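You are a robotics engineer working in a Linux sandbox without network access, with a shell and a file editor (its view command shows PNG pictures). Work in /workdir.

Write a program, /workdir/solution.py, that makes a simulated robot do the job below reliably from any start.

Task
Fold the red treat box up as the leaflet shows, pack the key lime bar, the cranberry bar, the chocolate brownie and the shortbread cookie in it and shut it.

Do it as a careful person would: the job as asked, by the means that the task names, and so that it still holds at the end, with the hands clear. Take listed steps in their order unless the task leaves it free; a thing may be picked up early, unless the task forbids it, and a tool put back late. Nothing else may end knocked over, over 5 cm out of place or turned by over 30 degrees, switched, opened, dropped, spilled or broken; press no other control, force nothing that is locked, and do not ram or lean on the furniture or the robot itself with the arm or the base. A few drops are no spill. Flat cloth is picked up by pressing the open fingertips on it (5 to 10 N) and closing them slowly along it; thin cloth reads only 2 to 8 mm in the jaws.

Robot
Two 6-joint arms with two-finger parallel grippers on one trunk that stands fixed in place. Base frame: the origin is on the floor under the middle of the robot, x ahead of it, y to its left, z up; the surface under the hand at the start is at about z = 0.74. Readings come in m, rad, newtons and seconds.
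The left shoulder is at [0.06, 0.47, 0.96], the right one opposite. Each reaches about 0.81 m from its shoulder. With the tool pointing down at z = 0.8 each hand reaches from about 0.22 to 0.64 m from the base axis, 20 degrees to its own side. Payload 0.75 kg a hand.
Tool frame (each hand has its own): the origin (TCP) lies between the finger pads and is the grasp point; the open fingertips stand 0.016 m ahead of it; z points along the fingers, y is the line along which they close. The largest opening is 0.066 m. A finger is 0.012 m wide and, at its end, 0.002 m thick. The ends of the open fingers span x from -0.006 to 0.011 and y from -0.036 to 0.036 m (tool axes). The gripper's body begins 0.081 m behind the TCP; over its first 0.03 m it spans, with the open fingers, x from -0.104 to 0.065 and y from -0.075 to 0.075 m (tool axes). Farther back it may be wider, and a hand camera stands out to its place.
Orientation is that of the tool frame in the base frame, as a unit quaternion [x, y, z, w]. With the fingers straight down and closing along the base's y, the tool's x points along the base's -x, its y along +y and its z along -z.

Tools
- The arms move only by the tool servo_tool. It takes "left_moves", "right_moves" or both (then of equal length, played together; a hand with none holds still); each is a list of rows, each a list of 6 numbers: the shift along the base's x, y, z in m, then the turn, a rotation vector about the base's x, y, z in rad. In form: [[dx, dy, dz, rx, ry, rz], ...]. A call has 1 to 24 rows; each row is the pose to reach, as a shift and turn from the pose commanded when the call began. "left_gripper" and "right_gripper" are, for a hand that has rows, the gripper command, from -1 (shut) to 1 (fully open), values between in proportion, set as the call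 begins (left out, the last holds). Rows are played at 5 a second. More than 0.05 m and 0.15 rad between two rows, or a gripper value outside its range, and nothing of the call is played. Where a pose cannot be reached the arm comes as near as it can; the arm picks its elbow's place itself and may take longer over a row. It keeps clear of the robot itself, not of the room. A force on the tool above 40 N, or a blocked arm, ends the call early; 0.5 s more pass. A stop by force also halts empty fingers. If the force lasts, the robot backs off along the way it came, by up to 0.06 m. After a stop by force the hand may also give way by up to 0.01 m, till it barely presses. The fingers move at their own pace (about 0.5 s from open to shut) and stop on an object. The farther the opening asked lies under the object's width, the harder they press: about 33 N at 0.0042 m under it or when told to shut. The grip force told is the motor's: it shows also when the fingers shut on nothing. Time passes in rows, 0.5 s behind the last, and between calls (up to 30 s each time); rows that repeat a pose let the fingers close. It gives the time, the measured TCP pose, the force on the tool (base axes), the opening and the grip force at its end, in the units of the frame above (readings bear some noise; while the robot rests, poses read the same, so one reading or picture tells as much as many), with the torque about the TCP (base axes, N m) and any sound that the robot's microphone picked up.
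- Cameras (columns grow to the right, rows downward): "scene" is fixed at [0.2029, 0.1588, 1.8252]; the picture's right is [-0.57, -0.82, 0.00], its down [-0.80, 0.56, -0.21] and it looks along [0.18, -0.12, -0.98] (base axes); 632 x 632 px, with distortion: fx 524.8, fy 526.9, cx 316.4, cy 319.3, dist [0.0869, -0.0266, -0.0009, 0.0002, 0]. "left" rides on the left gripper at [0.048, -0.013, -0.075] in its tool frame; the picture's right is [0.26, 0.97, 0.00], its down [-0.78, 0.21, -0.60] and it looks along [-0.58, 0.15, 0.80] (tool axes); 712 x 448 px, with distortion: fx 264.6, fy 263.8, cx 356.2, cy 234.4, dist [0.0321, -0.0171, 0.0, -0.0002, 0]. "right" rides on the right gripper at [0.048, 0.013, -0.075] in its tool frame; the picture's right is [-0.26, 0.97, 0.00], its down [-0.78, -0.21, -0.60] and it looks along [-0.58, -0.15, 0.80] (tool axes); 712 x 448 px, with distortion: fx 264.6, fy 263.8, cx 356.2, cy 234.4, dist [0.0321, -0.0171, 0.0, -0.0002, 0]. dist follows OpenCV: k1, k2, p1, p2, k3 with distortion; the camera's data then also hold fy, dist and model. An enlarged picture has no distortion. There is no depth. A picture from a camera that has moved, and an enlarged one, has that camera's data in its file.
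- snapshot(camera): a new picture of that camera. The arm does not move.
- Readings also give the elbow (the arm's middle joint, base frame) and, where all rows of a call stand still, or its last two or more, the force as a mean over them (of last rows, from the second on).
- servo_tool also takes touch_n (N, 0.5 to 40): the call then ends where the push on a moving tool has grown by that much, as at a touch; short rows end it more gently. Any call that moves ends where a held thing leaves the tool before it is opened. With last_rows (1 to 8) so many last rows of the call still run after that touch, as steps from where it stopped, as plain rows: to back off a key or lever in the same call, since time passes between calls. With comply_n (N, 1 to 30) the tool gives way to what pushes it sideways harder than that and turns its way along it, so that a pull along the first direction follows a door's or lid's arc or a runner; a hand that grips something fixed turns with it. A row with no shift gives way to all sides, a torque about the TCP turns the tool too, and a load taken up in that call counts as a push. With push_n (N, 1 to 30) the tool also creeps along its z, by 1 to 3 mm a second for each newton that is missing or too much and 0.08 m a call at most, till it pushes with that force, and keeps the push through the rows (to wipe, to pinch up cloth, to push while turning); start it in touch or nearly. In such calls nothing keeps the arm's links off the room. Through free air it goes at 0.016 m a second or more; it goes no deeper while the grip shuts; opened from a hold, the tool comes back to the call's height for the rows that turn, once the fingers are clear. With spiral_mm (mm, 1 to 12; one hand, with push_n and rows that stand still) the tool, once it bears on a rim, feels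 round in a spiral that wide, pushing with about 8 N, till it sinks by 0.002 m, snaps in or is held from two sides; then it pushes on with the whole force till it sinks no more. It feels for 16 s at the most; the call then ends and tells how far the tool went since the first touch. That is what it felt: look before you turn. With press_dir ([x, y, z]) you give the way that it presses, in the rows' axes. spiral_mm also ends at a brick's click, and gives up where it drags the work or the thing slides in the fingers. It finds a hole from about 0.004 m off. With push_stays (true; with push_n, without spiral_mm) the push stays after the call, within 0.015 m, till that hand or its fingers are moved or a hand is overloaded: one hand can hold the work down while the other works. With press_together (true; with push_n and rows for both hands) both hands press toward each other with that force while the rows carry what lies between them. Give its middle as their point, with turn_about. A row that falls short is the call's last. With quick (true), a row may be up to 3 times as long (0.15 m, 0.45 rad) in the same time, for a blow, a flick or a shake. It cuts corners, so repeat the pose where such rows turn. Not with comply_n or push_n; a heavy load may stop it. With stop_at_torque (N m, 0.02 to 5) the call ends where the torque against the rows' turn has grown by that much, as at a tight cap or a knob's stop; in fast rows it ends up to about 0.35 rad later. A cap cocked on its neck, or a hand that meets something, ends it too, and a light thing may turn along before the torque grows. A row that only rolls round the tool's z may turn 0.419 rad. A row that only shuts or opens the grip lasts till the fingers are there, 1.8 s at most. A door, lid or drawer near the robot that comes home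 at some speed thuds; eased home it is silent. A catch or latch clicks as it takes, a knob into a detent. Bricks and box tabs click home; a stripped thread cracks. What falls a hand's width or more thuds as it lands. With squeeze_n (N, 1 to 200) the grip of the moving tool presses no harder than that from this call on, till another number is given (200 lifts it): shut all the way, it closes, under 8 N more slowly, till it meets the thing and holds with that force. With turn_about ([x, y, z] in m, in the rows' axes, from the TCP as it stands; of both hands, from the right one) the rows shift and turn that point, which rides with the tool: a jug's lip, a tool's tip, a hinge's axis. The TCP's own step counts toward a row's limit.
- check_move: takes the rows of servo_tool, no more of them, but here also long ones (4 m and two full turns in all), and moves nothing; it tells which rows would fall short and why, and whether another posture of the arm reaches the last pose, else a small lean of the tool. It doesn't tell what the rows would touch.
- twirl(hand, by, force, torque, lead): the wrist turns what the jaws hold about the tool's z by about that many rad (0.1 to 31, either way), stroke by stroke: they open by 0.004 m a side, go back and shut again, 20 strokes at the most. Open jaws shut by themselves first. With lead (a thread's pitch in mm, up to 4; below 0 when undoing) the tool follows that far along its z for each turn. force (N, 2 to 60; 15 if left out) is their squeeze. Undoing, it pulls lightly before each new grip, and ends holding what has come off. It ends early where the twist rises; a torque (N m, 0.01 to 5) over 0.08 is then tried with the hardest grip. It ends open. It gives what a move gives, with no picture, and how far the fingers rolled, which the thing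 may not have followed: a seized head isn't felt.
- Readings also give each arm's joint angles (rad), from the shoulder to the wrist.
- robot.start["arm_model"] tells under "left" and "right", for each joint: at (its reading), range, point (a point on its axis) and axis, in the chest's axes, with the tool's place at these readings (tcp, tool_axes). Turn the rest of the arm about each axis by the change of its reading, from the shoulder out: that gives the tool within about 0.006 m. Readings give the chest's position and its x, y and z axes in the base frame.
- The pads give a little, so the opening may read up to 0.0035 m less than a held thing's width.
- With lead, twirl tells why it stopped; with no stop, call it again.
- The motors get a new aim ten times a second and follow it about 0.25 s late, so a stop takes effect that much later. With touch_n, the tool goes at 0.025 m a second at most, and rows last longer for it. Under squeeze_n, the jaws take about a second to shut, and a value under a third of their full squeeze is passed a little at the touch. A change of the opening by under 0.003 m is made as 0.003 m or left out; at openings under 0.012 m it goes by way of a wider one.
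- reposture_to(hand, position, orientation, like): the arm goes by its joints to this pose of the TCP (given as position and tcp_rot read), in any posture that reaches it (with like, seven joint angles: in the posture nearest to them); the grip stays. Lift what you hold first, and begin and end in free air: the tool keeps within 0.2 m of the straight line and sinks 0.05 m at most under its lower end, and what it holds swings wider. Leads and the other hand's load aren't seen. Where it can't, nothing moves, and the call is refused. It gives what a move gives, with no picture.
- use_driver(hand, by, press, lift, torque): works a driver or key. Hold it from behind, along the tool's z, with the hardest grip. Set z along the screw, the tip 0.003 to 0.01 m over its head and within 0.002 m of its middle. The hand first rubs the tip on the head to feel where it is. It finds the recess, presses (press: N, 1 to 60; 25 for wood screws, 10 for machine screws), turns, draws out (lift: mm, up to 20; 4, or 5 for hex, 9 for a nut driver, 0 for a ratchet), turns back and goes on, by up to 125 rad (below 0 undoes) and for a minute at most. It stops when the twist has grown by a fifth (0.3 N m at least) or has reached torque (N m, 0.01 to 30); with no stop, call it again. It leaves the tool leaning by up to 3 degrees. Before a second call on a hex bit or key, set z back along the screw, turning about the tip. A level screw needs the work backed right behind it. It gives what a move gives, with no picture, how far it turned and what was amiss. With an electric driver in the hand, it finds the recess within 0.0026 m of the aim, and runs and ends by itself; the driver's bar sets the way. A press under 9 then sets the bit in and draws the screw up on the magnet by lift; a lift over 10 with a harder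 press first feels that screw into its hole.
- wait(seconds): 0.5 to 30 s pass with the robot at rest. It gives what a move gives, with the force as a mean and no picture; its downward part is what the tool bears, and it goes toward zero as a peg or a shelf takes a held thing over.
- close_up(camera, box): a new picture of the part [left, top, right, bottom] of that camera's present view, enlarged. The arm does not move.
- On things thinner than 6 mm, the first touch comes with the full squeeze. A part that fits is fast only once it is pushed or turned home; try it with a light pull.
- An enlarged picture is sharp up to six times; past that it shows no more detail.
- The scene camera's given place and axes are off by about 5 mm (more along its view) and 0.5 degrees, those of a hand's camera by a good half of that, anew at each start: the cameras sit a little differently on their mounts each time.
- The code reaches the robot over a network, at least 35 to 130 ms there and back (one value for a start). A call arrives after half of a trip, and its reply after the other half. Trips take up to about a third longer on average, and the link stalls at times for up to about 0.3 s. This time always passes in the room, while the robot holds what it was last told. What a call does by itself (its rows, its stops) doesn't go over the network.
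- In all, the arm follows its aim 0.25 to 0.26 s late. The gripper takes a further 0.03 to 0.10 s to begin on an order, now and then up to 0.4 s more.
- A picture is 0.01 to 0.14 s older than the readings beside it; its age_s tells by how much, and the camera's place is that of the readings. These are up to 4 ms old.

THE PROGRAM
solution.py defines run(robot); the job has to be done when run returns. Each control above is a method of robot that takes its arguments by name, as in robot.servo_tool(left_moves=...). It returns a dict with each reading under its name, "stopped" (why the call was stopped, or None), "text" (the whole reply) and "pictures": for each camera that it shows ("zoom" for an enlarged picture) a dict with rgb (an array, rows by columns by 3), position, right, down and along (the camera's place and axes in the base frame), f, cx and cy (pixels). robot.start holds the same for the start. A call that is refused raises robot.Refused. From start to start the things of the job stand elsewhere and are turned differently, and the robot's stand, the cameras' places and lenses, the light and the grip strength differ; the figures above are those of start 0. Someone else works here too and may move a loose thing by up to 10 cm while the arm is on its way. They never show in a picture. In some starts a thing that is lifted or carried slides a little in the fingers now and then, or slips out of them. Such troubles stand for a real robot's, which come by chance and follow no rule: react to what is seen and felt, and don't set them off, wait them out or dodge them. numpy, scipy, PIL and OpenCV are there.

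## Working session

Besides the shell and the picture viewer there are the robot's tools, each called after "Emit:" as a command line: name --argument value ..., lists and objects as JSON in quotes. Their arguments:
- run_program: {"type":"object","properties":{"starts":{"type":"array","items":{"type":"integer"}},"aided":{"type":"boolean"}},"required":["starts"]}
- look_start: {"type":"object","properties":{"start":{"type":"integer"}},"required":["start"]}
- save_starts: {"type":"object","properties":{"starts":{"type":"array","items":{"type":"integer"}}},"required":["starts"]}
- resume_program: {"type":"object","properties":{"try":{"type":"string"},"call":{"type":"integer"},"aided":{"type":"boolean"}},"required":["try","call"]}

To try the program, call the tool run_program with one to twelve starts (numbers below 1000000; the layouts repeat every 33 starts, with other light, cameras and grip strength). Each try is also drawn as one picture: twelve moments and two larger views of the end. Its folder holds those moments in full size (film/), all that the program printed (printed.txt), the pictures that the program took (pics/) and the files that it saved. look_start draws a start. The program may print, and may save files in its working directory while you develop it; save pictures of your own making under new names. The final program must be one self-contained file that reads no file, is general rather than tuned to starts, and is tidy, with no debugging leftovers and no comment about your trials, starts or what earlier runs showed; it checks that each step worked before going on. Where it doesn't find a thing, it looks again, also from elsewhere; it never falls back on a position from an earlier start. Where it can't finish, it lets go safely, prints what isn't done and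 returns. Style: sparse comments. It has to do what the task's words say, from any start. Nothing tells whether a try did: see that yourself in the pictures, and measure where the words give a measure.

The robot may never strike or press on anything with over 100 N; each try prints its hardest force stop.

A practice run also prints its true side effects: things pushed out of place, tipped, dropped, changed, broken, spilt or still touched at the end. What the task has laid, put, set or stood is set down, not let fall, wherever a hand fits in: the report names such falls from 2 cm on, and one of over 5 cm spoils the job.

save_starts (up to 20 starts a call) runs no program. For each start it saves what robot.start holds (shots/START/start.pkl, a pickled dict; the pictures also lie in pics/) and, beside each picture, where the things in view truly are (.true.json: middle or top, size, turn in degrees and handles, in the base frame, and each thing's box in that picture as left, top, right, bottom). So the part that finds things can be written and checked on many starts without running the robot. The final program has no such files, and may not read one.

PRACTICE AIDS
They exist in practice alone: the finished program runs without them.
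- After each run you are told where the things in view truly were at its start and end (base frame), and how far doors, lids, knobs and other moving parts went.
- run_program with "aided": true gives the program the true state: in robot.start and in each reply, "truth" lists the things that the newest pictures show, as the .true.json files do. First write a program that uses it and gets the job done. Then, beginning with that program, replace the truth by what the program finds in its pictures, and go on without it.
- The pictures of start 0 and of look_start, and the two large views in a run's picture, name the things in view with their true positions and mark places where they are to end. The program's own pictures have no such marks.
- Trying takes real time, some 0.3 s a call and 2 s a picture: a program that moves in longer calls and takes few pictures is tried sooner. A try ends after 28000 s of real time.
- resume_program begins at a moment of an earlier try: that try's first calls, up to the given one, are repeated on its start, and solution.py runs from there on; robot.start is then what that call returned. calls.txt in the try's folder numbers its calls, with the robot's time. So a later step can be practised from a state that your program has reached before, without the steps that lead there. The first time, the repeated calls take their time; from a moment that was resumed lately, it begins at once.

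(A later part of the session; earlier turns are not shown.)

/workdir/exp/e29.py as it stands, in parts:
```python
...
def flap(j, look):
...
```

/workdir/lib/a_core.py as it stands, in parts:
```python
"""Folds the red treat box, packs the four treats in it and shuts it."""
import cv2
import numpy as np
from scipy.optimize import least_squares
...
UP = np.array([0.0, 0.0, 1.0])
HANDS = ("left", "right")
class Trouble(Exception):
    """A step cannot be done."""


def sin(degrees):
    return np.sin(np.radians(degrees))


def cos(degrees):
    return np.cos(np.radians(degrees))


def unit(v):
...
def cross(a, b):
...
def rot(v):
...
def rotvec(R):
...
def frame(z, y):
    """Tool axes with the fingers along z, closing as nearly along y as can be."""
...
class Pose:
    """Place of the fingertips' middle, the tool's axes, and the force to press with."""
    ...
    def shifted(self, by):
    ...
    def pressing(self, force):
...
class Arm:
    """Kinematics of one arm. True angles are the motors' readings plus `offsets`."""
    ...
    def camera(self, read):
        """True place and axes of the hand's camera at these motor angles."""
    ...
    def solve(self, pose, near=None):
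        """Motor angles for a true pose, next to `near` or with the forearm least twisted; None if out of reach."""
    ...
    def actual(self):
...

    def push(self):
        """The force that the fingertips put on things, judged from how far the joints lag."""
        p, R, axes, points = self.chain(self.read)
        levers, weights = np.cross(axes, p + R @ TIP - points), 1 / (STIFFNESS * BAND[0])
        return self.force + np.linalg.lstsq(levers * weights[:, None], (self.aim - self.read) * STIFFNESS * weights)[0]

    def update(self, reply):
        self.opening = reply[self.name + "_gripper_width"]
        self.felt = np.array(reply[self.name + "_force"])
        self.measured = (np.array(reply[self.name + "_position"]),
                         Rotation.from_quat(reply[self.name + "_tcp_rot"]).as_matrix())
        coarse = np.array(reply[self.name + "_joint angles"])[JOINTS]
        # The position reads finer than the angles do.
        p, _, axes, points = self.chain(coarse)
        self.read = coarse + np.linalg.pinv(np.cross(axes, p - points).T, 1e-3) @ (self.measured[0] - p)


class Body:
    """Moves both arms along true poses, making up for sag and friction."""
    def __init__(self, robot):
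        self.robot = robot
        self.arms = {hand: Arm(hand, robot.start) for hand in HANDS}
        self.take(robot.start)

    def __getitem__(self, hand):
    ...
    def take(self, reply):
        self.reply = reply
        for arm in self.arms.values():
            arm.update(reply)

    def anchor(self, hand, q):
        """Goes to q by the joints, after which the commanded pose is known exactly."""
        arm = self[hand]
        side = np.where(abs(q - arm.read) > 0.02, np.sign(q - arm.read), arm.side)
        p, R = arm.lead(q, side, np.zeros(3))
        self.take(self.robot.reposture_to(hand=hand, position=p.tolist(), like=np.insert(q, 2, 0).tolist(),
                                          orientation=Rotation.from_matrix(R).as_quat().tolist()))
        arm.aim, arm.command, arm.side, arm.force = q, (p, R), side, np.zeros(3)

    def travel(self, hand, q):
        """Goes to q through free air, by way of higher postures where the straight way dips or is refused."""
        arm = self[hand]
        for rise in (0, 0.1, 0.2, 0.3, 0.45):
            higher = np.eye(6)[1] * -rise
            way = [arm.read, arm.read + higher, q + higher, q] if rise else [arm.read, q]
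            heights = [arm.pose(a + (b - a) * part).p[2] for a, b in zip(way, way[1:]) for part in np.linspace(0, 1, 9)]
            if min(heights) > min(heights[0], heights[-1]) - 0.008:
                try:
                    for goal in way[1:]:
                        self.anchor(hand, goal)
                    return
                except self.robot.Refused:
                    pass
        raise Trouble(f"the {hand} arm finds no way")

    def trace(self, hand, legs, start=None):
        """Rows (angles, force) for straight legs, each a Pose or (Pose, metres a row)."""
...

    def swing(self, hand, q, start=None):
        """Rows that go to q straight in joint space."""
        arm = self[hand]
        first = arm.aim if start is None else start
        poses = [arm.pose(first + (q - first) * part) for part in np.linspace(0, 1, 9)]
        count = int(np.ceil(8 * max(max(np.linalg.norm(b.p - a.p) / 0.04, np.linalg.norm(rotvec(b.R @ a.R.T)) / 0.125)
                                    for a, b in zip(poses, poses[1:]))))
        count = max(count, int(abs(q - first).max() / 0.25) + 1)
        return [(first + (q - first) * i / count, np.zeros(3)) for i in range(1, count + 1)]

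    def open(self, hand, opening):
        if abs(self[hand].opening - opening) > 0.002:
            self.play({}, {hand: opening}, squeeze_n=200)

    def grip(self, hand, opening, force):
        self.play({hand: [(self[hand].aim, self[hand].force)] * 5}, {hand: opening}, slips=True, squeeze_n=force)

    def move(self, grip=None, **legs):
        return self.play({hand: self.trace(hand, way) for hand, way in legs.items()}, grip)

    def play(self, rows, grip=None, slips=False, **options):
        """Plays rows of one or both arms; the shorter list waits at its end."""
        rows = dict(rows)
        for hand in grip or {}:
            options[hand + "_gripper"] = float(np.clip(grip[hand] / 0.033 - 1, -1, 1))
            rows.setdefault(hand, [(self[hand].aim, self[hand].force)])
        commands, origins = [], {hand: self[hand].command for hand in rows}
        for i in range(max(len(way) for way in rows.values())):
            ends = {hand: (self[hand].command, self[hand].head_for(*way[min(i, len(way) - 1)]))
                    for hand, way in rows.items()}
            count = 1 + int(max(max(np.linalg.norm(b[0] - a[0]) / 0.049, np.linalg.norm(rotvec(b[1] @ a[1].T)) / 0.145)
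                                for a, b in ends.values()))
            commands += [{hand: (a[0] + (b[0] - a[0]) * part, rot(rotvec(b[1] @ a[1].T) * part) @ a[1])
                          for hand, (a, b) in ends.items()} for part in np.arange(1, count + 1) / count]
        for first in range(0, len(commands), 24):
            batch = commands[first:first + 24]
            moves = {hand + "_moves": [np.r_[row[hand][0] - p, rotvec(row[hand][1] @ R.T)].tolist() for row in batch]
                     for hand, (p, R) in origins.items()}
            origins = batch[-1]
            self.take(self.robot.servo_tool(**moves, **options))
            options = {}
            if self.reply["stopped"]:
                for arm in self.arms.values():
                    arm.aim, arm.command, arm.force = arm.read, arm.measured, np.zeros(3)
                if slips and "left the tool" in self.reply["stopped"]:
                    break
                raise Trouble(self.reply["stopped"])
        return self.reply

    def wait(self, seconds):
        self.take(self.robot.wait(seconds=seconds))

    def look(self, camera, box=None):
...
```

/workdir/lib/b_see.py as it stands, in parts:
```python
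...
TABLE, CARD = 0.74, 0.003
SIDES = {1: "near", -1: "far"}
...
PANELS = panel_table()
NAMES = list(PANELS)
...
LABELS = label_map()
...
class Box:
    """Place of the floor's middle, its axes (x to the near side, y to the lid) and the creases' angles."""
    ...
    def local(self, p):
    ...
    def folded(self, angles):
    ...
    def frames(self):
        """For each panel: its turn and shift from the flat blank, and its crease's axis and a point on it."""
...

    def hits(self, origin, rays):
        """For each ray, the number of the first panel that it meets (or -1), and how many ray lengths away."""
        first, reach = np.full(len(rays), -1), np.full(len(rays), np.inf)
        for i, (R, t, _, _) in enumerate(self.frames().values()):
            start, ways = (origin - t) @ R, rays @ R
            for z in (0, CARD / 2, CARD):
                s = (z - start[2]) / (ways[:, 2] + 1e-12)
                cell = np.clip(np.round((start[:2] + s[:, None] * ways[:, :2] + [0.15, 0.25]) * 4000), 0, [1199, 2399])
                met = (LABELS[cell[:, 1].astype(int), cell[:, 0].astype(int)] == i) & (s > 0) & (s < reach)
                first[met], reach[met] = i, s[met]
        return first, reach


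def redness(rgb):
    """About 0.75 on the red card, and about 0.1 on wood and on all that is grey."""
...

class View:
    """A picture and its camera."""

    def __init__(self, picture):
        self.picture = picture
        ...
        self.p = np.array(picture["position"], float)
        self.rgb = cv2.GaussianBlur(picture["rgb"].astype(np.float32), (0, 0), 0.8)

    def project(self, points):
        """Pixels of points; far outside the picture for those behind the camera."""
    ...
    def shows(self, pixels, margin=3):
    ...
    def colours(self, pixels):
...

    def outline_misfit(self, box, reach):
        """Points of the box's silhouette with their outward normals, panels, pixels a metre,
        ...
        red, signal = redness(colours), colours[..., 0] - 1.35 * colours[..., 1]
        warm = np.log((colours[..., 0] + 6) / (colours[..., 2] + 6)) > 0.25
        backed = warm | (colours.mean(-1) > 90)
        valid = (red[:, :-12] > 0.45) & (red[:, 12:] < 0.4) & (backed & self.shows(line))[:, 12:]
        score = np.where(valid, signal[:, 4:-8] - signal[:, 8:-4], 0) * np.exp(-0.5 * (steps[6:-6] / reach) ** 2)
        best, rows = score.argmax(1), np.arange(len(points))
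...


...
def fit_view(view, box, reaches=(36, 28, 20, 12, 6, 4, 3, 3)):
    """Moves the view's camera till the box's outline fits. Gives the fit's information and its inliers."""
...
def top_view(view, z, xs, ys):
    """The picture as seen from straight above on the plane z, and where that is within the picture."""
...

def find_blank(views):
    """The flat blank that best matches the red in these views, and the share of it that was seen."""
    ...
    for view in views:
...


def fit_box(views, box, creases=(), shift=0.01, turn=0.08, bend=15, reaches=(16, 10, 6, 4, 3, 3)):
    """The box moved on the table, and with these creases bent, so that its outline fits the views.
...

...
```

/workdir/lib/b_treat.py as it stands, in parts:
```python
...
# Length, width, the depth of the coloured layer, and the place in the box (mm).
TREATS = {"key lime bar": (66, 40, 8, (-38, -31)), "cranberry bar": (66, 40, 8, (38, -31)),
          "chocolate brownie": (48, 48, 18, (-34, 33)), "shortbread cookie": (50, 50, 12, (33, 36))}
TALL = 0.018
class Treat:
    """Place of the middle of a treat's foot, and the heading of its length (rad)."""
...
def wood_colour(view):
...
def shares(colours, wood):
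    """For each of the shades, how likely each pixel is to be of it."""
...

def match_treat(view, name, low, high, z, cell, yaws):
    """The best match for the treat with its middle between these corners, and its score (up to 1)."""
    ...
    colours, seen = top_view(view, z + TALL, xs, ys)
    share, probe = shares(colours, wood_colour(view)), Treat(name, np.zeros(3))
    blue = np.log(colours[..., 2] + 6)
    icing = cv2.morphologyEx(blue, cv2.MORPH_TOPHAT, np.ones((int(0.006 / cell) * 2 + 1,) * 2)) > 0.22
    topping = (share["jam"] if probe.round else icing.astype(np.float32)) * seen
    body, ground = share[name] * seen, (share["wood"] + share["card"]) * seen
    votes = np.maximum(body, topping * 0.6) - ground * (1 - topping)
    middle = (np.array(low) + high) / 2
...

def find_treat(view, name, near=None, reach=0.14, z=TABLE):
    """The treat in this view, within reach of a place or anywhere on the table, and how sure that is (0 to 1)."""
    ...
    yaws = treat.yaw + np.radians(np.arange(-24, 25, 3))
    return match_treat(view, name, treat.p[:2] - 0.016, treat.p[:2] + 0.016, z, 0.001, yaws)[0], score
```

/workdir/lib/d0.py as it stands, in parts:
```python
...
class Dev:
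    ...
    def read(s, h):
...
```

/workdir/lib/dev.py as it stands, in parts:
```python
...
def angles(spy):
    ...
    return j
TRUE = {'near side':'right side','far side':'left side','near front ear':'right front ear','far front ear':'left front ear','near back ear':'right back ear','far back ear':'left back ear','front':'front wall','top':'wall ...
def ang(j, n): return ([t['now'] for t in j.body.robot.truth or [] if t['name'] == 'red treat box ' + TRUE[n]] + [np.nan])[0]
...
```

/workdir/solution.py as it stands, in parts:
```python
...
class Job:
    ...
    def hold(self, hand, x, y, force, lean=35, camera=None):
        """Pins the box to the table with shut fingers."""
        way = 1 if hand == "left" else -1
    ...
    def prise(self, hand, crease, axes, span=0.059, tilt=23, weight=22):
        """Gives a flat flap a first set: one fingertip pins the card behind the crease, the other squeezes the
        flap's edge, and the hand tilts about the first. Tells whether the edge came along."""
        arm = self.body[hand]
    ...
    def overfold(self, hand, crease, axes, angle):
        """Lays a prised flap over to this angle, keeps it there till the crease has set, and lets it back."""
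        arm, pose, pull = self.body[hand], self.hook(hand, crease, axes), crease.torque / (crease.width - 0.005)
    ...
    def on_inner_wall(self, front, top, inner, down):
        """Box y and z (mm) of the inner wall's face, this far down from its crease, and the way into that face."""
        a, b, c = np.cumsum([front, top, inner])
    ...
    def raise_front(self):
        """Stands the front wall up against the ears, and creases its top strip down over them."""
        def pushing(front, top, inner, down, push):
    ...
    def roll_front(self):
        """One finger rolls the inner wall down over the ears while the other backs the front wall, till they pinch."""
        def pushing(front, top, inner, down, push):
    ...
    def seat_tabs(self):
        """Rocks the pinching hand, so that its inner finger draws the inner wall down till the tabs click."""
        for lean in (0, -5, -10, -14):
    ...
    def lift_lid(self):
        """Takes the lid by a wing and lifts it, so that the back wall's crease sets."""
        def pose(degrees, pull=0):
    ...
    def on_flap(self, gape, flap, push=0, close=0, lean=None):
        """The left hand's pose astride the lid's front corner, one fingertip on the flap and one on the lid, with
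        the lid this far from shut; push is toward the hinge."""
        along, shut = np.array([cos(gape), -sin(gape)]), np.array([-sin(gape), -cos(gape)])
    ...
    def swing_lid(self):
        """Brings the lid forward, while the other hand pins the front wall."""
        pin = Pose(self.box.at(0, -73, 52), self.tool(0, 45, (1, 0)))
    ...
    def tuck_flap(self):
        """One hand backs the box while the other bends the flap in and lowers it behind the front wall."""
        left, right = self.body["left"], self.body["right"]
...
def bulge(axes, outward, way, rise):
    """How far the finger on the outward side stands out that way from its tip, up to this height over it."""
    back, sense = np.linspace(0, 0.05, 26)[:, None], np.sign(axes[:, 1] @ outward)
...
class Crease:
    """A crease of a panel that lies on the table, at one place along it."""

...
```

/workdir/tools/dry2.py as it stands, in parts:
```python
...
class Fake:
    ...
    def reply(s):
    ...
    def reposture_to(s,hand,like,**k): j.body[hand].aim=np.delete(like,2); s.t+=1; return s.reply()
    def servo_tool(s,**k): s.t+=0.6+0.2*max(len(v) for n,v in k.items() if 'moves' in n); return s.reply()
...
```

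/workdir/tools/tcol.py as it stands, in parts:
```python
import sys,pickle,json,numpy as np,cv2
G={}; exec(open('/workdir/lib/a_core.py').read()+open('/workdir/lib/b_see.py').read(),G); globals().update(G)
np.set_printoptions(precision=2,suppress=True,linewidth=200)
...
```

View /workdir/view/m.png

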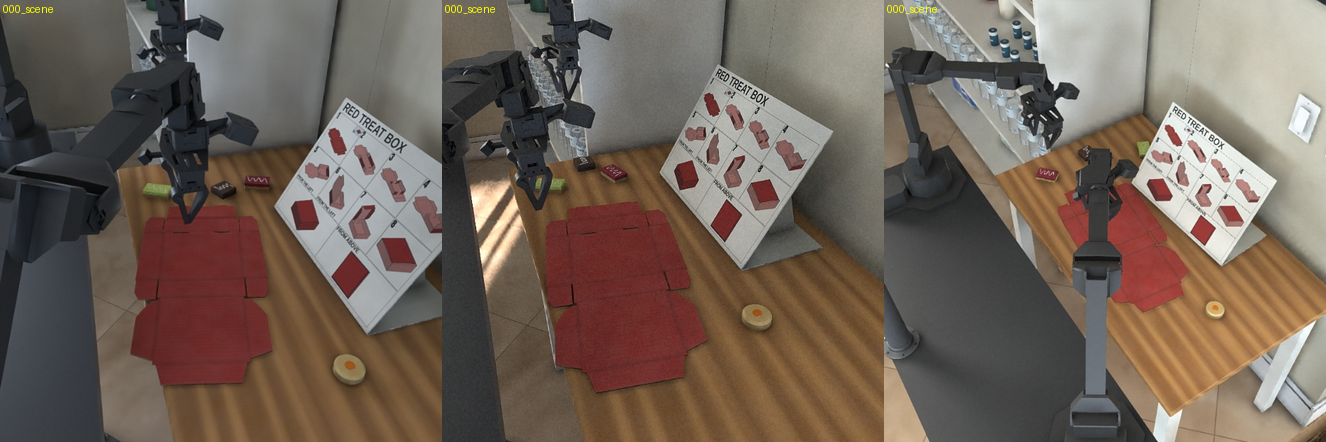

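```bash
cd /workdir && df -h . | tail -1; nproc; ls runs/047_start18 runs/047_start18/pics | head -30; du -sh runs; mkdir -p old && cp -r lib old/lib_v1 && rm lib/c_cal.py lib/d0.py && python3 - <<'E'
import re
p='lib/a_core.py'; s=open(p).read()
s=s.replace('''        self.arms = {hand: Arm(hand, robot.start) for hand in HANDS}
        self.take(robot.start)
''','''        self.arms = {hand: Arm(hand, robot.start) for hand in HANDS}
        self.reply, self.clicks = robot.start, 0
''')
s=s.replace('''        self.reply = reply
        for arm in self.arms.values():
            arm.update(reply)
''','''        self.reply = reply
        self.clicks += str(reply.get("heard")).count("click")
        for arm in self.arms.values():
            arm.update(reply)
        if reply["stopped"]:
            for arm in self.arms.values():
                arm.aim, arm.command, arm.force = arm.read, arm.measured, np.zeros(3)
            raise (Slip if "left the tool" in reply["stopped"] else Trouble)(reply["stopped"])

    def call(self, control, **arguments):
        try:
            self.take(getattr(self.robot, control)(**arguments))
        except self.robot.Refused as refusal:
            raise Refusal(refusal) from None
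''')
s=s.replace('''    """A step cannot be done."""
''','''    """A step cannot be done."""


class Slip(Trouble):
    """What the fingers held has left them."""


class Refusal(Trouble):
    """The robot would not make a move."""
''')
s=s.replace('''        self.take(self.robot.reposture_to(hand=hand, position=p.tolist(), like=np.insert(q, 2, 0).tolist(),
                                          orientation=Rotation.from_matrix(R).as_quat().tolist()))
''','''        self.call("reposture_to", hand=hand, position=p.tolist(), like=np.insert(q, 2, 0).tolist(),
                  orientation=Rotation.from_matrix(R).as_quat().tolist())
''')
s=s.replace("                except self.robot.Refused:\n                    pass","                except Refusal:\n                    pass")
s=s.replace('''            self.take(self.robot.servo_tool(**moves, **options))
            options = {}
            if self.reply["stopped"]:
                for arm in self.arms.values():
                    arm.aim, arm.command, arm.force = arm.read, arm.measured, np.zeros(3)
                if slips and "left the tool" in self.reply["stopped"]:
                    break
                raise Trouble(self.reply["stopped"])
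        return self.reply
''','''            try:
                self.call("servo_tool", **moves, **options)
            except Slip:
                if not slips:
                    raise
                break
            options = {}
''')
s=s.replace("        self.take(self.robot.wait(seconds=seconds))",'        self.call("wait", seconds=seconds)')
s=s.replace("        return self.play({hand: self.trace","        self.play({hand: self.trace")
a=s.index("    def swing(self"); b=s.index("    def open(self"); s=s[:a]+s[b:]
a=s.index("    def push(self"); b=s.index("    def update(self"); s=s[:a]+s[b:]
s=s.replace('''    def grip(self, hand, opening, force):
        self.play({hand: [(self[hand].aim, self[hand].force)] * 5}, {hand: opening}, slips=True, squeeze_n=force)
''','''    def grip(self, hand, opening, force, rows=5):
        self.play({hand: [(self[hand].aim, self[hand].force)] * rows}, {hand: opening}, slips=True, squeeze_n=force)
''')
open(p,'w').write(s)

p='lib/b_see.py'; s=open(p).read()
s=s.replace('''    def hits(self, origin, rays):''','''    def slabs(self):
        """For each panel, the corners of its two faces."""
        return [np.vstack([np.c_[outline, np.full(len(outline), z)] for z in (0, CARD)]) @ R.T + t
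                for (R, t, _, _), (_, _, _, outline) in zip(self.frames().values(), PANELS.values())]

    def cloud(self):
        """Points all over the card."""
        labels = LABELS[::20, ::20]
        return np.vstack([(np.argwhere(labels == i)[:, ::-1] * 0.005 - [0.15, 0.25]) @ R[:, :2].T + t
                          for i, (R, t, _, _) in enumerate(self.frames().values())])

    def hits(self, origin, rays):''')
s=s.replace('''class View:
    """A picture and its camera."""
''','''def backdrop(rgb):
    """Where the colour is too warm or too bright to be the robot's."""
    return (np.log((rgb[..., 0] + 6) / (rgb[..., 2] + 6)) > 0.25) | (rgb.mean(-1) > 90)


def card_votes(rgb):
    """1 on the card, -1 beside it, and 0 where the robot may hide it."""
    return np.where(redness(rgb) > 0.42, 1, -1.0 * backdrop(rgb)).astype(np.float32)


def painted(shape, hulls):
    """A picture that is 1 within the convex hull of each set of pixels."""
    mask = np.zeros(shape, np.uint8)
    for pixels in hulls:
        cv2.fillConvexPoly(mask, cv2.convexHull(np.round(pixels * 16).astype(np.int32)), 1, shift=4)
    return mask.astype(np.float32)


class View:
    """A picture and its camera."""
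''')
s=s.replace('''        self.rgb = cv2.GaussianBlur(picture["rgb"].astype(np.float32), (0, 0), 0.8)
''','''        self.rgb = cv2.GaussianBlur(picture["rgb"].astype(np.float32), (0, 0), 0.8)
        self.votes = card_votes(self.rgb)
''')
s=s.replace('''    def outline_misfit(self, box, reach):''','''    def silhouette(self, box):
        hulls = [self.project(corners) for corners in box.slabs()]
        return painted(self.votes.shape, [pixels for pixels in hulls if abs(pixels).max() < 2000])

    def outline_misfit(self, box, reach):''')
s=s.replace('''        warm = np.log((colours[..., 0] + 6) / (colours[..., 2] + 6)) > 0.25
        backed = warm | (colours.mean(-1) > 90)
        valid = (red[:, :-12] > 0.45) & (red[:, 12:] < 0.4) & (backed & self.shows(line))[:, 12:]
''','''        valid = (red[:, :-12] > 0.45) & (red[:, 12:] < 0.4) & (backdrop(colours) & self.shows(line))[:, 12:]
''')
a=s.index("def find_blank("); b=s.index("def fit_box(")
s=s[:a]+'''def find_box(views, box, turns):
    """The box shifted over the table, and turned by one of these angles, so that it best covers the red in the views.
    Also gives the share of it that was seen."""
    cell, span = 0.005, 100
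    xs, ys = np.arange(-0.3, 1.2, cell), np.arange(-0.8, 0.9, cell)
    votes = [card_votes(colours) * seen for colours, seen in (top_view(view, TABLE + CARD, xs, ys) for view in views)]
    best = (-np.inf, None)
    for turn in np.radians(turns):
        probe, scores, area = Box(box.p, rot(UP * turn) @ box.R, box.angles), 0, 0
        for view, vote in zip(views, votes):
            shadows = [view.p + (corners - view.p) * (view.p[2] - TABLE - CARD) / (view.p[2] - corners[:, 2:])
                       for corners in probe.slabs()]
            shape = painted((2 * span + 1,) * 2, [(shadow - box.p)[:, 1::-1] / cell + span for shadow in shadows])
            rim = cv2.dilate(shape, np.ones((7, 7))) - shape
            scores += cv2.matchTemplate(vote, shape, cv2.TM_CCORR) - cv2.matchTemplate(np.maximum(vote, 0), rim, cv2.TM_CCORR)
            area += shape.sum()
        i, j = np.unravel_index(scores.argmax(), scores.shape)
        if scores[i, j] / area > best[0]:
            best = (scores[i, j] / area, Box([xs[i + span], ys[j + span], TABLE], probe.R, box.angles))
    return best[1], best[0]


def mismatch(views, box):
    """The share of the box's silhouette in which the views show something else."""
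    masks = [view.silhouette(box) > 0 for view in views]
    return sum((view.votes[mask] < 0).sum() for view, mask in zip(views, masks)) / (1 + sum(map(np.sum, masks)))


def gauge(views, box, name, low, high):
    """The angle of this crease that fits the views best; the present one where they cannot tell."""
    def fit(angle):
        trial = box.folded({name: angle})
        return sum((view.silhouette(trial) * view.votes).sum() for view in views) - abs(angle - box.angles[name]) * 0.6

    return max(range(low, high + 1, 3), key=fit)


'''+s[b:]
open(p,'w').write(s)
E
grep -n "best\[0\]\|def " lib/b_see.py | head -50
```

```text
/dev/vda        252G  2.8G   79G   4% /
2
runs/047_start18:
calls.txt
ck_back.pkl
ck_swung.pkl
film
film.png
log.pkl
pics
printed.txt
solution.py

runs/047_start18/pics:
342_zoom.json
342_zoom.png
345_zoom.json
345_zoom.png
349_zoom.json
349_zoom.png
356_zoom.json
356_zoom.png
358_zoom.json
358_zoom.png
361_zoom.json
361_zoom.png
365_zoom.json
365_zoom.png
369_zoom.json
369_zoom.png
371_zoom.json
371_zoom.png
1.3G	runs
9:def panel_table():
11:    def whole(half):
41:def label_map():
48:def edge_samples():
67:    def __init__(self, p, R, angles=None):
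71:    def yaw(self):
74:    def at(self, x, y, z=0):
77:    def way(self, x, y, z=0):
80:    def local(self, p):
83:    def folded(self, angles):
86:    def frames(self):
96:    def slabs(self):
101:    def cloud(self):
107:    def hits(self, origin, rays):
120:def redness(rgb):
126:def backdrop(rgb):
131:def card_votes(rgb):
136:def painted(shape, hulls):
147:    def __init__(self, picture):
154:    def project(self, points):
165:    def shows(self, pixels, margin=3):
168:    def colours(self, pixels):
171:    def silhouette(self, box):
175:    def outline_misfit(self, box, reach):
211:def robust_step(J, misfit, prior, behind, scale):
221:def fit_view(view, box, reaches=(36, 28, 20, 12, 6, 4, 3, 3)):
233:def top_view(view, z, xs, ys):
239:def find_box(views, box, turns):
256:        if scores[i, j] / area > best[0]:
258:    return best[1], best[0]
261:def mismatch(views, box):
267:def gauge(views, box, name, low, high):
269:    def fit(angle):
276:def fit_box(views, box, creases=(), shift=0.01, turn=0.08, bend=15, reaches=(16, 10, 6, 4, 3, 3)):
299:def carried(crease):
301:    def hangs_on(name):
```

```bash
cd /workdir && cat > lib/c_bench.py <<'E'


# ---------------------------------------------------------------- looking and basic moves

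PLACE = Box([0.415, 0.085, TABLE], rot(UP * np.pi))
OTHER = {"left": "right", "right": "left"}
INWARD = {"left": 1, "right": -1}


def leaning(arm, p, tilt, aside=0, roll=0):
    """Tool axes at p, tilted away from the shoulder and to the left, then rolled (degrees)."""
    out = unit((p - arm.shoulder) * [1, 1, 0])
    left = cross(UP, out)
    z = unit(out * np.tan(np.radians(tilt)) + left * np.tan(np.radians(aside)) - UP)
    return rot(-z * np.radians(roll)) @ frame(z, left)


def touching(p, axes, force=(0, 0, 0)):
    """The pose at which the lower corner of slanted fingertips is as high as p."""
    return Pose(p + UP * 0.0045 * abs(axes[2, 0]), axes, force)


class Bench:
    """Both arms, their cameras, and what is known of the box and the treats."""

    def __init__(self, robot):
        self.body = Body(robot)
        self.box, self.treats, self.views = PLACE, {}, []

    def view(self, camera, part=None):
        """A new picture, with a hand's camera where it truly is."""
        view = View(self.body.look(camera, part))
        if camera in HANDS:
            arm = self.body[camera]
            view.p, view.R = arm.camera(arm.read)
        return view

    def rest(self, *hands):
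        """Parks the hands beyond the box's ends, from where their cameras see all of it."""
        for hand in hands:
            arm = self.body[hand]
            q = arm.solve(Pose(PLACE.at(0, 315 * -INWARD[hand] + 130 * (hand == "right"), 210),
                               frame(-UP, PLACE.way(-INWARD[hand], 0))))
            if abs(q - arm.read).max() > 0.04:
                self.body.travel(hand, q)

    def stand_back(self):
        """Lets go of the box and brings both hands to rest."""
        for hand in HANDS:
            arm = self.body[hand]
            for _ in range(3):
                try:
                    if arm.actual().p[2] < TABLE + 0.06:
                        if 0.004 < arm.opening < 0.03:
                            self.body.open(hand, 0.04)
                        self.lift(hand)
                    self.rest(hand)
                    self.body.open(hand, 0)
                    break
                except Trouble as trouble:
                    print(f"the {hand} hand is held up: {trouble}")

    def attempt(self, what, action, done, tries=4):
        """Repeats an action till it is seen to have worked."""
        for count in range(tries):
            try:
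                action(count)
            except Trouble as trouble:
                print(f"{what}: {trouble}")
            self.stand_back()
            if done():
                return
        raise Trouble(f"could not {what}")

    def survey(self):
        """Finds the flat box with the scene camera, before and after the arms have moved."""
        views = []
        for _ in range(2):
            whole = self.view("scene")
            corners = whole.project([[x, y, TABLE] for x in (0.2, 0.68) for y in (-0.32, 0.42)])
            part = np.clip([corners.min(0), corners.max(0)], 0, np.array(whole.rgb.shape[1::-1]) - 1).ravel()
            views += [whole, self.view("scene", part)]
            self.rest(*HANDS[::-1])
        self.box, share = find_box(views[::2], PLACE, range(-90, 90, 3))
        if share < 0.3:
            self.box, share = find_box([self.view(hand) for hand in HANDS], PLACE, range(-90, 90, 3))
            if share < 0.3:
                raise Trouble("the flat box was not found")
        self.box = fit_box(views[1::2], self.box, reaches=(16, 10, 6, 4, 3, 3))[0]

    def calibrate(self, hand):
        """Finds the arm's errors from pictures of the flat box. Tells whether they agree."""
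        arm, sightings, misfits, turn = self.body[hand], [], np.zeros(0), INWARD[hand]
        postures = [arm.aim]
        for along, height, tilt, aside, roll in (
                (60, 0.2, 0, 0, 0), (60, 0.12, 25, 20, -40), (20, 0.16, 15, -25, -85), (40, 0.1, 35, 0, -15),
                (0, 0.13, 20, 25, 45), (30, 0.17, 10, 0, 90), (60, 0.1, 0, -20, 30), (0, 0.2, 30, 0, 140),
                (-30, 0.09, 30, 0, 0)):
            target = self.box.at(0, 40 - turn * along)
            for extra in range(0, 30, 5):
                R = leaning(arm, target, tilt + extra, turn * aside, turn * roll)
                sight = R @ unit([-0.2, 0, 1])
                q = arm.solve(Pose(np.minimum(target + sight * height / sight[2], [0.46, 1, 2]), R))
                if q is not None and abs(q[4]) > 0.25:
                    postures.insert(-1, q)
                    break
        self.body.open(hand, 0.066)
        for q in postures:
            self.body.travel(hand, q)
            view = self.view(hand)
            information, count = fit_view(view, self.box, (36, 28, 20, 12, 6, 4, 3, 3)[min(len(sightings), 2):])
            if count > 60:
                sightings.append((arm.read, view.p, view.R, np.linalg.inv(information)))
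                misfits = arm.calibrate(sightings)
        return (misfits < 4).sum() >= 7

    def locate(self):
        """Finds the box anew in both hands' pictures."""
        self.views = [self.view(hand) for hand in HANDS]
        self.refit()
        if mismatch(self.views, self.box) > 0.06:
            self.box = find_box(self.views, self.box, range(-48, 49, 4))[0]
            self.refit()

    def refit(self):
        bent = [name for name in NAMES if self.box.angles[name]]
        box = fit_box(self.views, self.box, bent, bend=8, reaches=(12, 8, 5, 3, 3))[0]
        self.box = Box(box.p, box.R, self.box.angles)

    def stands(self, name, angle, slack, low=0):
        """Whether the last pictures show this crease within slack of the angle, or past it."""
        self.box.angles[name] = angle
        seen = gauge(self.views, self.box, name, low, angle + 15)
        if seen < angle - slack:
            self.box.angles[name] = seen
        self.refit()
        return seen >= angle - slack

    def tool(self, lean_x, lean_y, camera):
        """Tool axes with the fingers slanted along the box's x and y (degrees), the hand camera on that side."""
        fingers = self.box.way(*np.tan(np.radians([lean_x, lean_y])), -1)
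        return frame(fingers, cross(fingers, self.box.way(*camera)))

    def approach(self, hand, pose, opening, height=0.05):
        """Brings the hand over the pose, with its fingers this far apart."""
        q = self.body[hand].solve(pose.shifted(UP * height))
        if q is None:
            raise Trouble(f"the {hand} hand cannot reach {np.round(pose.p, 3)}")
        self.body.open(hand, opening)
        self.body.travel(hand, q)

    def press(self, force, **poses):
        self.body.move(**{hand: [pose.shifted(UP * 0.008), (pose, 0.004), pose.pressing(-UP * force)]
                          for hand, pose in poses.items()})

    def lift(self, *hands, height=0.07):
        """Eases off where the hands are, and raises them."""
        spots = {hand: Pose(self.body[hand].actual().p, self.body[hand].goal().R) for hand in hands}
        self.body.move(**{hand: [here, (here.shifted(UP * 0.008), 0.004), here.shifted(UP * height)]
                          for hand, here in spots.items()})
E
cat > lib/d_fold.py <<'E'


# ---------------------------------------------------------------- folding

# How a flap is folded: by which hand and with its camera on which side; where along the crease (mm) and with what
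# slant it is prised and laid over; where the other hand pins the box; the angle to go to, and the one that stays.
Flap = namedtuple("Flap", "hand camera prise_at prise_lean span fold_at fold_lean pin_at over stays")
FLAPS = {"far side": Flap("left", (0, -1), -10, (0, 8), 0.059, -30, (15, 30), 50, 157, 90),
         "near side": Flap("left", (0, -1), -10, (0, 8), 0.059, -25, (-15, 42), 50, 157, 90),
         "far wing": Flap("right", (0, 1), 235, (0, -12), 0.057, 240, (15, -30), 152, 160, 90),
         "near wing": Flap("right", (0, 1), 235, (0, -8), 0.057, 240, (-15, -42), 152, 160, 90),
         "flap": Flap("right", (1, 0), 0, (0, 0), 0.057, 0, (0, -25), 145, 116, 66)}
PRISED = 11


class Crease:
    """A crease of a panel that lies on the table, at one place along it."""

    def __init__(self, box, name, along, width=None):
        _, way, distance, outline = PANELS[name]
        self.name, self.out, self.width = name, box.R @ way, width or (outline @ way[:2]).max() - distance
        self.torque = 1.4 * np.ptp(outline @ abs(cross(way, UP))[:2])
        self.origin = box.p + self.out * distance + box.R @ abs(cross(way, UP)) * along / 1000 + UP * CARD

    def at(self, out, up):
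        return self.origin + self.out * out + UP * up

    def turn(self, degrees):
        return rot(cross(self.out, UP) * np.radians(degrees))


def bulge(axes, outward, way, rise):
    """How far the finger on the outward side stands out that way from its tip, up to this height over it."""
    back, sense = np.linspace(0, 0.05, 26)[:, None], np.sign(axes[:, 1] @ outward)
    corners = np.vstack([([x, y * sense, 0] + back * [wider, thicker * sense, -1]) @ axes.T
                         for x, wider in ((-0.0045, -0.39), (0.0045, 0.21)) for y, thicker in ((0, 0.07), (0.002, 0.41))])
    return (corners[corners[:, 2] < rise] @ way).max()


def on_inner_wall(front, top, inner, down):
    """Box y and z (mm) of the inner wall's face, this far down from its crease, and the way into that face."""
    a, b, c = np.cumsum([front, top, inner])
    return (np.array([-81.5 - 48.1 * cos(a) - 6.8 * cos(b) - down * cos(c) - 2 * sin(c),
                      1.5 + 48.1 * sin(a) + 6.8 * sin(b) + down * sin(c) - 2 * cos(c)]), np.array([sin(c), cos(c)]))


class Folding(Bench):
    """The moves that fold the box. Creases spring back, so each is bent well past the angle that is to stay."""

    def drag_box(self):
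        """Slides the box to its place under both hands' fingertips."""
        box = self.box
        spots = {"left": touching(box.at(0, -25 if box.angles["front"] else -105, 2),
                                  self.tool(-15, 25 if box.angles["front"] else 15, (0, -1))),
                 "right": touching(box.at(0, 150, 2), self.tool(-15, -25, (0, 1)))}
        if box.angles["back"]:
            del spots["right"]
        for hand, pose in spots.items():
            self.approach(hand, pose, 0, 0.07)
        self.press(9, **spots)
        turn, rows = rotvec(PLACE.R @ box.R.T), {}
        count = 2 + int((np.linalg.norm(PLACE.p - box.p) + 0.15 * np.linalg.norm(turn)) / 0.007)
        for hand, pose in spots.items():
            points = [box.p + (PLACE.p - box.p) * part + rot(turn * part) @ (pose.p - box.p)
                      for part in np.linspace(0, 1, count + 1)]
            rows[hand] = [Pose(b, pose.R, unit(b - a + UP * 1e-5) * 3.5 - UP * 9) for a, b in zip(points, points[1:])]
        self.body.move(**rows)
        self.box = PLACE.folded(box.angles)
        self.lift(*spots)

    def pin(self, hand, y, lean=40):
        """Pins the box to the table with shut fingers."""
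        pose = touching(self.box.at(0, y, 1.5), self.tool(0, INWARD[hand] * lean, (0, -INWARD[hand])))
        self.approach(hand, pose, 0, 0.07)
        self.press(22, **{hand: pose})

    def pin_front(self, force):
        pose = Pose(self.box.at(0, -75, 52), self.tool(0, 45, (1, 0)))
        self.approach("left", pose, 0)
        self.press(force, left=pose)
        return pose

    def prise(self, hand, crease, axes, span, tilt, weight):
        """Gives a flat flap a first set: one fingertip pins the card behind the crease, the other squeezes the
        flap's edge, and the hand tilts about the first. Tells whether the edge came along."""
        arm = self.body[hand]

        def astride(inner, degrees, opening, force=(0, 0, 0)):
            turn = crease.turn(degrees)
            return Pose(inner + turn @ crease.out * opening / 2, turn @ axes, force)

        start = astride(crease.at(crease.width - span, -0.0005), -2.5, span + 0.007)
        self.approach(hand, start, span + 0.007)
        self.press(weight - 1, **{hand: start})
        self.body.grip(hand, span - 0.014, weight * 0.55, 4)
        opening = arm.opening
        inner = arm.actual().p - crease.out * opening / 2
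        inner[2] = TABLE + 0.002
        force = -crease.out * 3 - UP * weight
        self.body.move(**{hand: [(astride(inner, a, opening - 0.002, force), 0.006) for a in np.linspace(0, tilt, 4)]})
        self.body.wait(2)
        held = arm.opening > span - 0.012
        self.body.move(**{hand: [(astride(inner, a, opening - 0.001, -UP * 18), 0.008) for a in (tilt * 0.7, tilt * 0.4)]})
        self.body.open(hand, span + 0.007)
        self.lift(hand)
        return held

    def hook(self, hand, crease, axes, gap):
        """Sets one open finger under a raised flap's edge. Gives the hand's pose for each angle of the flap."""
        upright = np.degrees(np.arctan2(-axes[2, 2], -axes[:, 2] @ crease.out))
        outer = axes[:, 1] * np.sign(axes[:, 1] @ crease.out) * 0.033

        def pose(angle, pull=0, squeeze=0, depth=0.009):
            radial, onward = crease.turn(angle) @ crease.out, crease.turn(angle) @ UP
            edge = crease.at(0, -CARD / 2) + radial * crease.width - onward * CARD / 2
            tip = edge - crease.turn(max(angle, upright)) @ crease.out * depth
            return touching(tip - outer, axes, onward * pull - radial * squeeze)

        start = pose(gap).shifted(crease.out * 0.011)
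        self.approach(hand, start, 0.066, 0.07)
        self.body.move(**{hand: [start.shifted(UP * 0.015), (start, 0.005), (pose(gap, 0, 3), 0.004)]})
        return pose

    def overfold(self, hand, crease, axes, angle):
        """Lays a prised flap over to this angle, keeps it there till the crease has set, and lets it back."""
        arm, pose = self.body[hand], self.hook(hand, crease, axes, PRISED)
        force = pull = crease.torque / (crease.width - 0.005)
        self.body.move(**{hand: [(pose(a, pull * min(a / 40, 1), np.interp(a, [40, 80], [4, 0])), 0.008)
                                 for a in np.linspace(18, angle - 6, 18)]})
        while force < 19:
            lag = (pose(angle).p - arm.actual().p) @ crease.turn(angle) @ UP + 0.0015
            if lag < 0.001:
                break
            force += min(lag * 700, 4)
            self.body.move(**{hand: [pose(angle - 3, force)]})
        self.body.wait(7)
        self.body.move(**{hand: [(pose(a, pull * max(a - 95, 0) / 70), 0.012)
                                 for a in np.linspace(angle, angle / 2, 8)[1:]]})
        self.lift(hand)

    def fold_ear(self, hand, side, end, now, angle):
        """Sweeps an ear in, pushing low down so that its side wall stays upright."""
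        axes, opening = self.tool(min(side * (10 + 5 * end), 0), -end * 40, (0, end)), 0.044
        outward = axes[:, 1] * np.sign(axes[:, 1] @ self.box.way(side, 0))

        def pose(degrees, push=0):
            onward = self.box.way(-side * cos(degrees), -end * sin(degrees))
            spot = self.box.at(side * (87 - 42 * sin(degrees)), end * (78 + 42 * cos(degrees)), 14)
            tip = spot - onward * (bulge(axes, outward, onward, 0.031) + CARD / 2)
            return Pose(tip - outward * opening / 2, axes, onward * push)

        start = pose(now - 10).shifted(outward * 0.008)
        self.approach(hand, start, opening, 0.07)
        self.body.move(**{hand: [start.shifted(UP * 0.015), (start, 0.008),
                                 *[(pose(a, 1.5), 0.009) for a in np.linspace(now, angle, 2 + int((angle - now) / 12))]]})
        self.body.wait(6)
        self.body.move(**{hand: [(pose(a), 0.012) for a in np.linspace(angle, 55, 8)[1:]]})
        self.lift(hand)

    def astride_front(self, spot, finger, lean, opening=66, force=(0, 0)):
        """The left hand's pose with its outer (-1) or its inner (1) fingertip at this box y and z."""
        y, z = np.array(spot) - finger * opening / 2 * np.array([cos(lean), sin(lean)])
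        return Pose(self.box.at(0, y, z), self.tool(0, lean, (1, 0)), self.box.way(0, *force))

    def raise_front(self):
        """Stands the front wall up against the ears, and creases its top strip down over them."""
        def pushing(front, top, inner, down, push):
            spot, into = on_inner_wall(front, top, inner, down)
            return self.astride_front(spot, -1, 30, force=into * push), 0.008

        pose = self.hook("left", Crease(self.box, "front", 0, 0.0998), self.tool(0, 30, (1, 0)), 5)
        self.body.move(left=[(pose(a, np.interp(a, [0, 20, 90], [0, 2.5, 3]), np.interp(a, [20, 50], [2, 0]),
                                   np.interp(a, [10, 40], [0.009, 0.014])), 0.012) for a in np.linspace(9, 90, 17)])
        self.body.move(left=[pushing(91, top, 3, down, push) for top, down, push in ((15, 26, 6), (35, 20, 9), (55, 18, 10))])
        self.body.move(left=[pushing(91, top, inner, 19, 11) for top, inner in ((75, 4), (95, 6), (97, 18))])
        self.body.wait(5)
        self.body.move(left=[pushing(front, top, 5, 24, 0) for front, top in ((88, 80), (75, 65), (55, 52), (45, 45))])
        self.lift("left", height=0.04)

    def roll_front(self):
        """One finger rolls the inner wall down over the ears while the other backs the front wall, till they pinch."""
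        def pushing(front, top, inner, down, push):
            spot, into = on_inner_wall(front, top, inner, down)
            return self.astride_front(spot, 1, 5, force=into * push), 0.008

        start = pushing(42, 50, 5, 28, 0)[0]
        self.approach("left", start, 0.066, 0.04)
        self.body.move(left=[start, *[pushing(*step) for step in (
            (65, 62, 5, 30, 2), (85, 70, 8, 32, 4), (91, 90, 10, 34, 6), (91, 94, 25, 37, 6), (91, 94, 38, 39, 6))]])
        for inner in (38, 50, 62):
            spot, into = on_inner_wall(90, 94, inner, 39)
            opening = spot[0] + 83
            rows = self.body.trace("left", [(self.astride_front(spot, 1, 5, opening, (0, into[1] * 5)), 0.006)])
            self.body.play({"left": rows}, {"left": opening / 1000}, slips=True)
        rows = self.body.trace("left", [(self.astride_front((-83, 13), -1, 5, 9), 0.002)])
        self.body.play({"left": rows}, {"left": 0}, slips=True, squeeze_n=200)
        self.body.wait(2)

    def seat_tabs(self):
        """Rocks the pinching hand, so that its inner finger draws the inner wall down till the tabs click."""
        for lean in (0, -5, -10, -14, 0, 12, 20, 10, 0, -6, -12, -17, 5, 22, 5, -8, -18):
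            rows = self.body.trace("left", [(self.astride_front((-83, 13), -1, lean, 9, (0, -4)), 0.002)])
            self.body.play({"left": rows}, slips=True)
            if self.body.clicks >= 2 and lean < -10:
                break
        self.body.move(left=[self.body["left"].goal().pressing((0, 0, 0))])
        self.body.open("left", 0.04)
        self.lift("left")

    def lift_lid(self):
        """Takes the lid by a wing and lifts it, so that the back wall's crease sets."""
        def pose(degrees, pull=0):
            spot = self.box.at(76, 81.5 + 135 * cos(degrees) - 22 * sin(degrees), 135 * sin(degrees) + 22 * cos(degrees))
            return Pose(spot, self.tool(-5, np.interp(degrees, [0, 60], [-18, -2]), (0, -1)),
                        self.box.way(0, -sin(degrees), cos(degrees)) * pull)

        self.approach("right", pose(0), 0.03, 0.06)
        self.body.move(right=[(pose(0), 0.012)])
        self.body.grip("right", 0, 10)
        self.body.move(right=[(pose(a, 2), 0.012) for a in np.linspace(5, 58, 11)])
        self.body.wait(3)
        self.body.move(right=[(pose(a), 0.015) for a in np.linspace(52, 32, 5)])
        self.body.open("right", 0.03)
        self.lift("right", height=0.09)

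    def behind_lid(self, back, lid, push=0, forward=0):
        """The pose of the right fingertips on the lid's outside."""
        both, out = back + lid, np.interp(back, [60, 85], [135, 100])
        spot = self.box.at(0, 81.5 + 48 * cos(back) + out * cos(both) + 2 * sin(both),
                           1.5 + 48 * sin(back) + out * sin(both) - 2 * cos(both))
        into, axes = self.box.way(0, -sin(both), cos(both)), self.tool(0, -52, (0, 1))
        return Pose(spot - into * 0.0045 * abs(axes[:, 0] @ into), axes, into * push + self.box.way(0, -forward))

    def push_back_up(self, angle):
        """Pushes the back wall up to this angle from behind the lid."""
        now = min(self.box.angles["back"], 50)
        start = self.behind_lid(now - 10, 0)
        self.approach("right", start.shifted(self.box.way(0, 0.05)), 0, 0.06)
        self.body.move(right=[start.shifted(self.box.way(0, 0.05)), start,
                              *[(self.behind_lid(a, 5, 1.5), 0.018) for a in np.linspace(now - 3, angle, 11)]])

    def raise_back(self):
        self.push_back_up(93)
        self.body.wait(5)
        self.body.move(right=[*[(self.behind_lid(a, 0), 0.025) for a in np.linspace(85, 40, 6)],
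                              self.behind_lid(40, 0).shifted(self.box.way(0, 0.06))])

    def on_flap(self, gape, flap, push=0, close=0, lean=None):
        """The left hand's pose astride the lid's front corner, one fingertip on the flap and one on the lid, with
        the lid this far from shut; push is toward the hinge."""
        along, shut = np.array([cos(gape), -sin(gape)]), np.array([-sin(gape), -cos(gape)])
        spot = [81, 49.5] - along * (153.2 + 19 * cos(flap) + 2 * sin(flap)) + shut * (19 * sin(flap) - 2 * cos(flap))
        return self.astride_front(spot, -1, lean or 55 - gape, 25, along * push + shut * close)

    def swing_lid(self):
        """Brings the lid forward, while the other hand pins the front wall."""
        pin = self.pin_front(14)
        self.push_back_up(91)
        self.body.move(right=[(self.behind_lid(91, a, 2.5, 1), 0.014) for a in (18, 30, 42, 54)])
        self.body.move(left=[pin, pin.shifted(self.box.way(0, -0.04, 0.035))])

    def tuck_flap(self):
        """One hand backs the box while the other bends the flap in and lowers it behind the front wall."""
        first = self.on_flap(37, 65, lean=45)
        self.body.move({"left": 0.025}, left=[
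            first.shifted(self.box.way(0, -0.045, 0.025)), first.shifted(self.box.way(0, -0.006, 0.012)),
            (first, 0.005), (self.on_flap(33, 70, 1, 1.2, 45), 0.005)])
        stop = Pose(self.box.at(0, 84.5, 41), self.body["right"].goal().R)
        self.body.move(right=[self.behind_lid(88, 35), stop.shifted(self.box.way(0, 0.023, 0.05)),
                              stop.shifted(self.box.way(0, 0.015)), (stop.shifted(self.box.way(0, 0.003)), 0.004)])
        self.body.move(left=[(self.on_flap(32, 70, 1, 1.2), 0.005)])
        steps = np.repeat([(31, 80, 4), (28, 92, 6), (24, 102, 8), (20, 106, 8), (16, 106, 8), (13, 106, 8),
                           (10, 106, 8), (10, 106, 8), (10, 100, 4), (10, 96, 0), (10, 90, 0)], 2, 0)
        self.body.move(left=[(self.on_flap(gape, flap, push, 0.8), 0.1) for gape, flap, push in steps],
                       right=[(stop.pressing(self.box.way(0, -push * cos(gape))), 0.1) for gape, _, push in steps])
        self.body.move(left=[(self.astride_front((-57, 74), 1, lean, 25, (0, -1.5)), 0.008) for lean in (40, 0)])
        self.press_lid()
        self.body.move(right=[stop.shifted(self.box.way(0, 0.03, 0.01))])
        self.lift("left")
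        self.body.move(right=[stop.shifted(self.box.way(0, 0.08, 0.08))])

    def press_lid(self):
        """Presses the lid flush: one fingertip is on it, and the other lands on the front wall."""
        for force in (3, 6, 9, 13):
            self.body.move(left=[(self.astride_front((-77, 51), -1, 0, 25, (0, -force)), 0.005)])
            if self.box.local(self.body["left"].actual().p)[2] < 52.5:
                break
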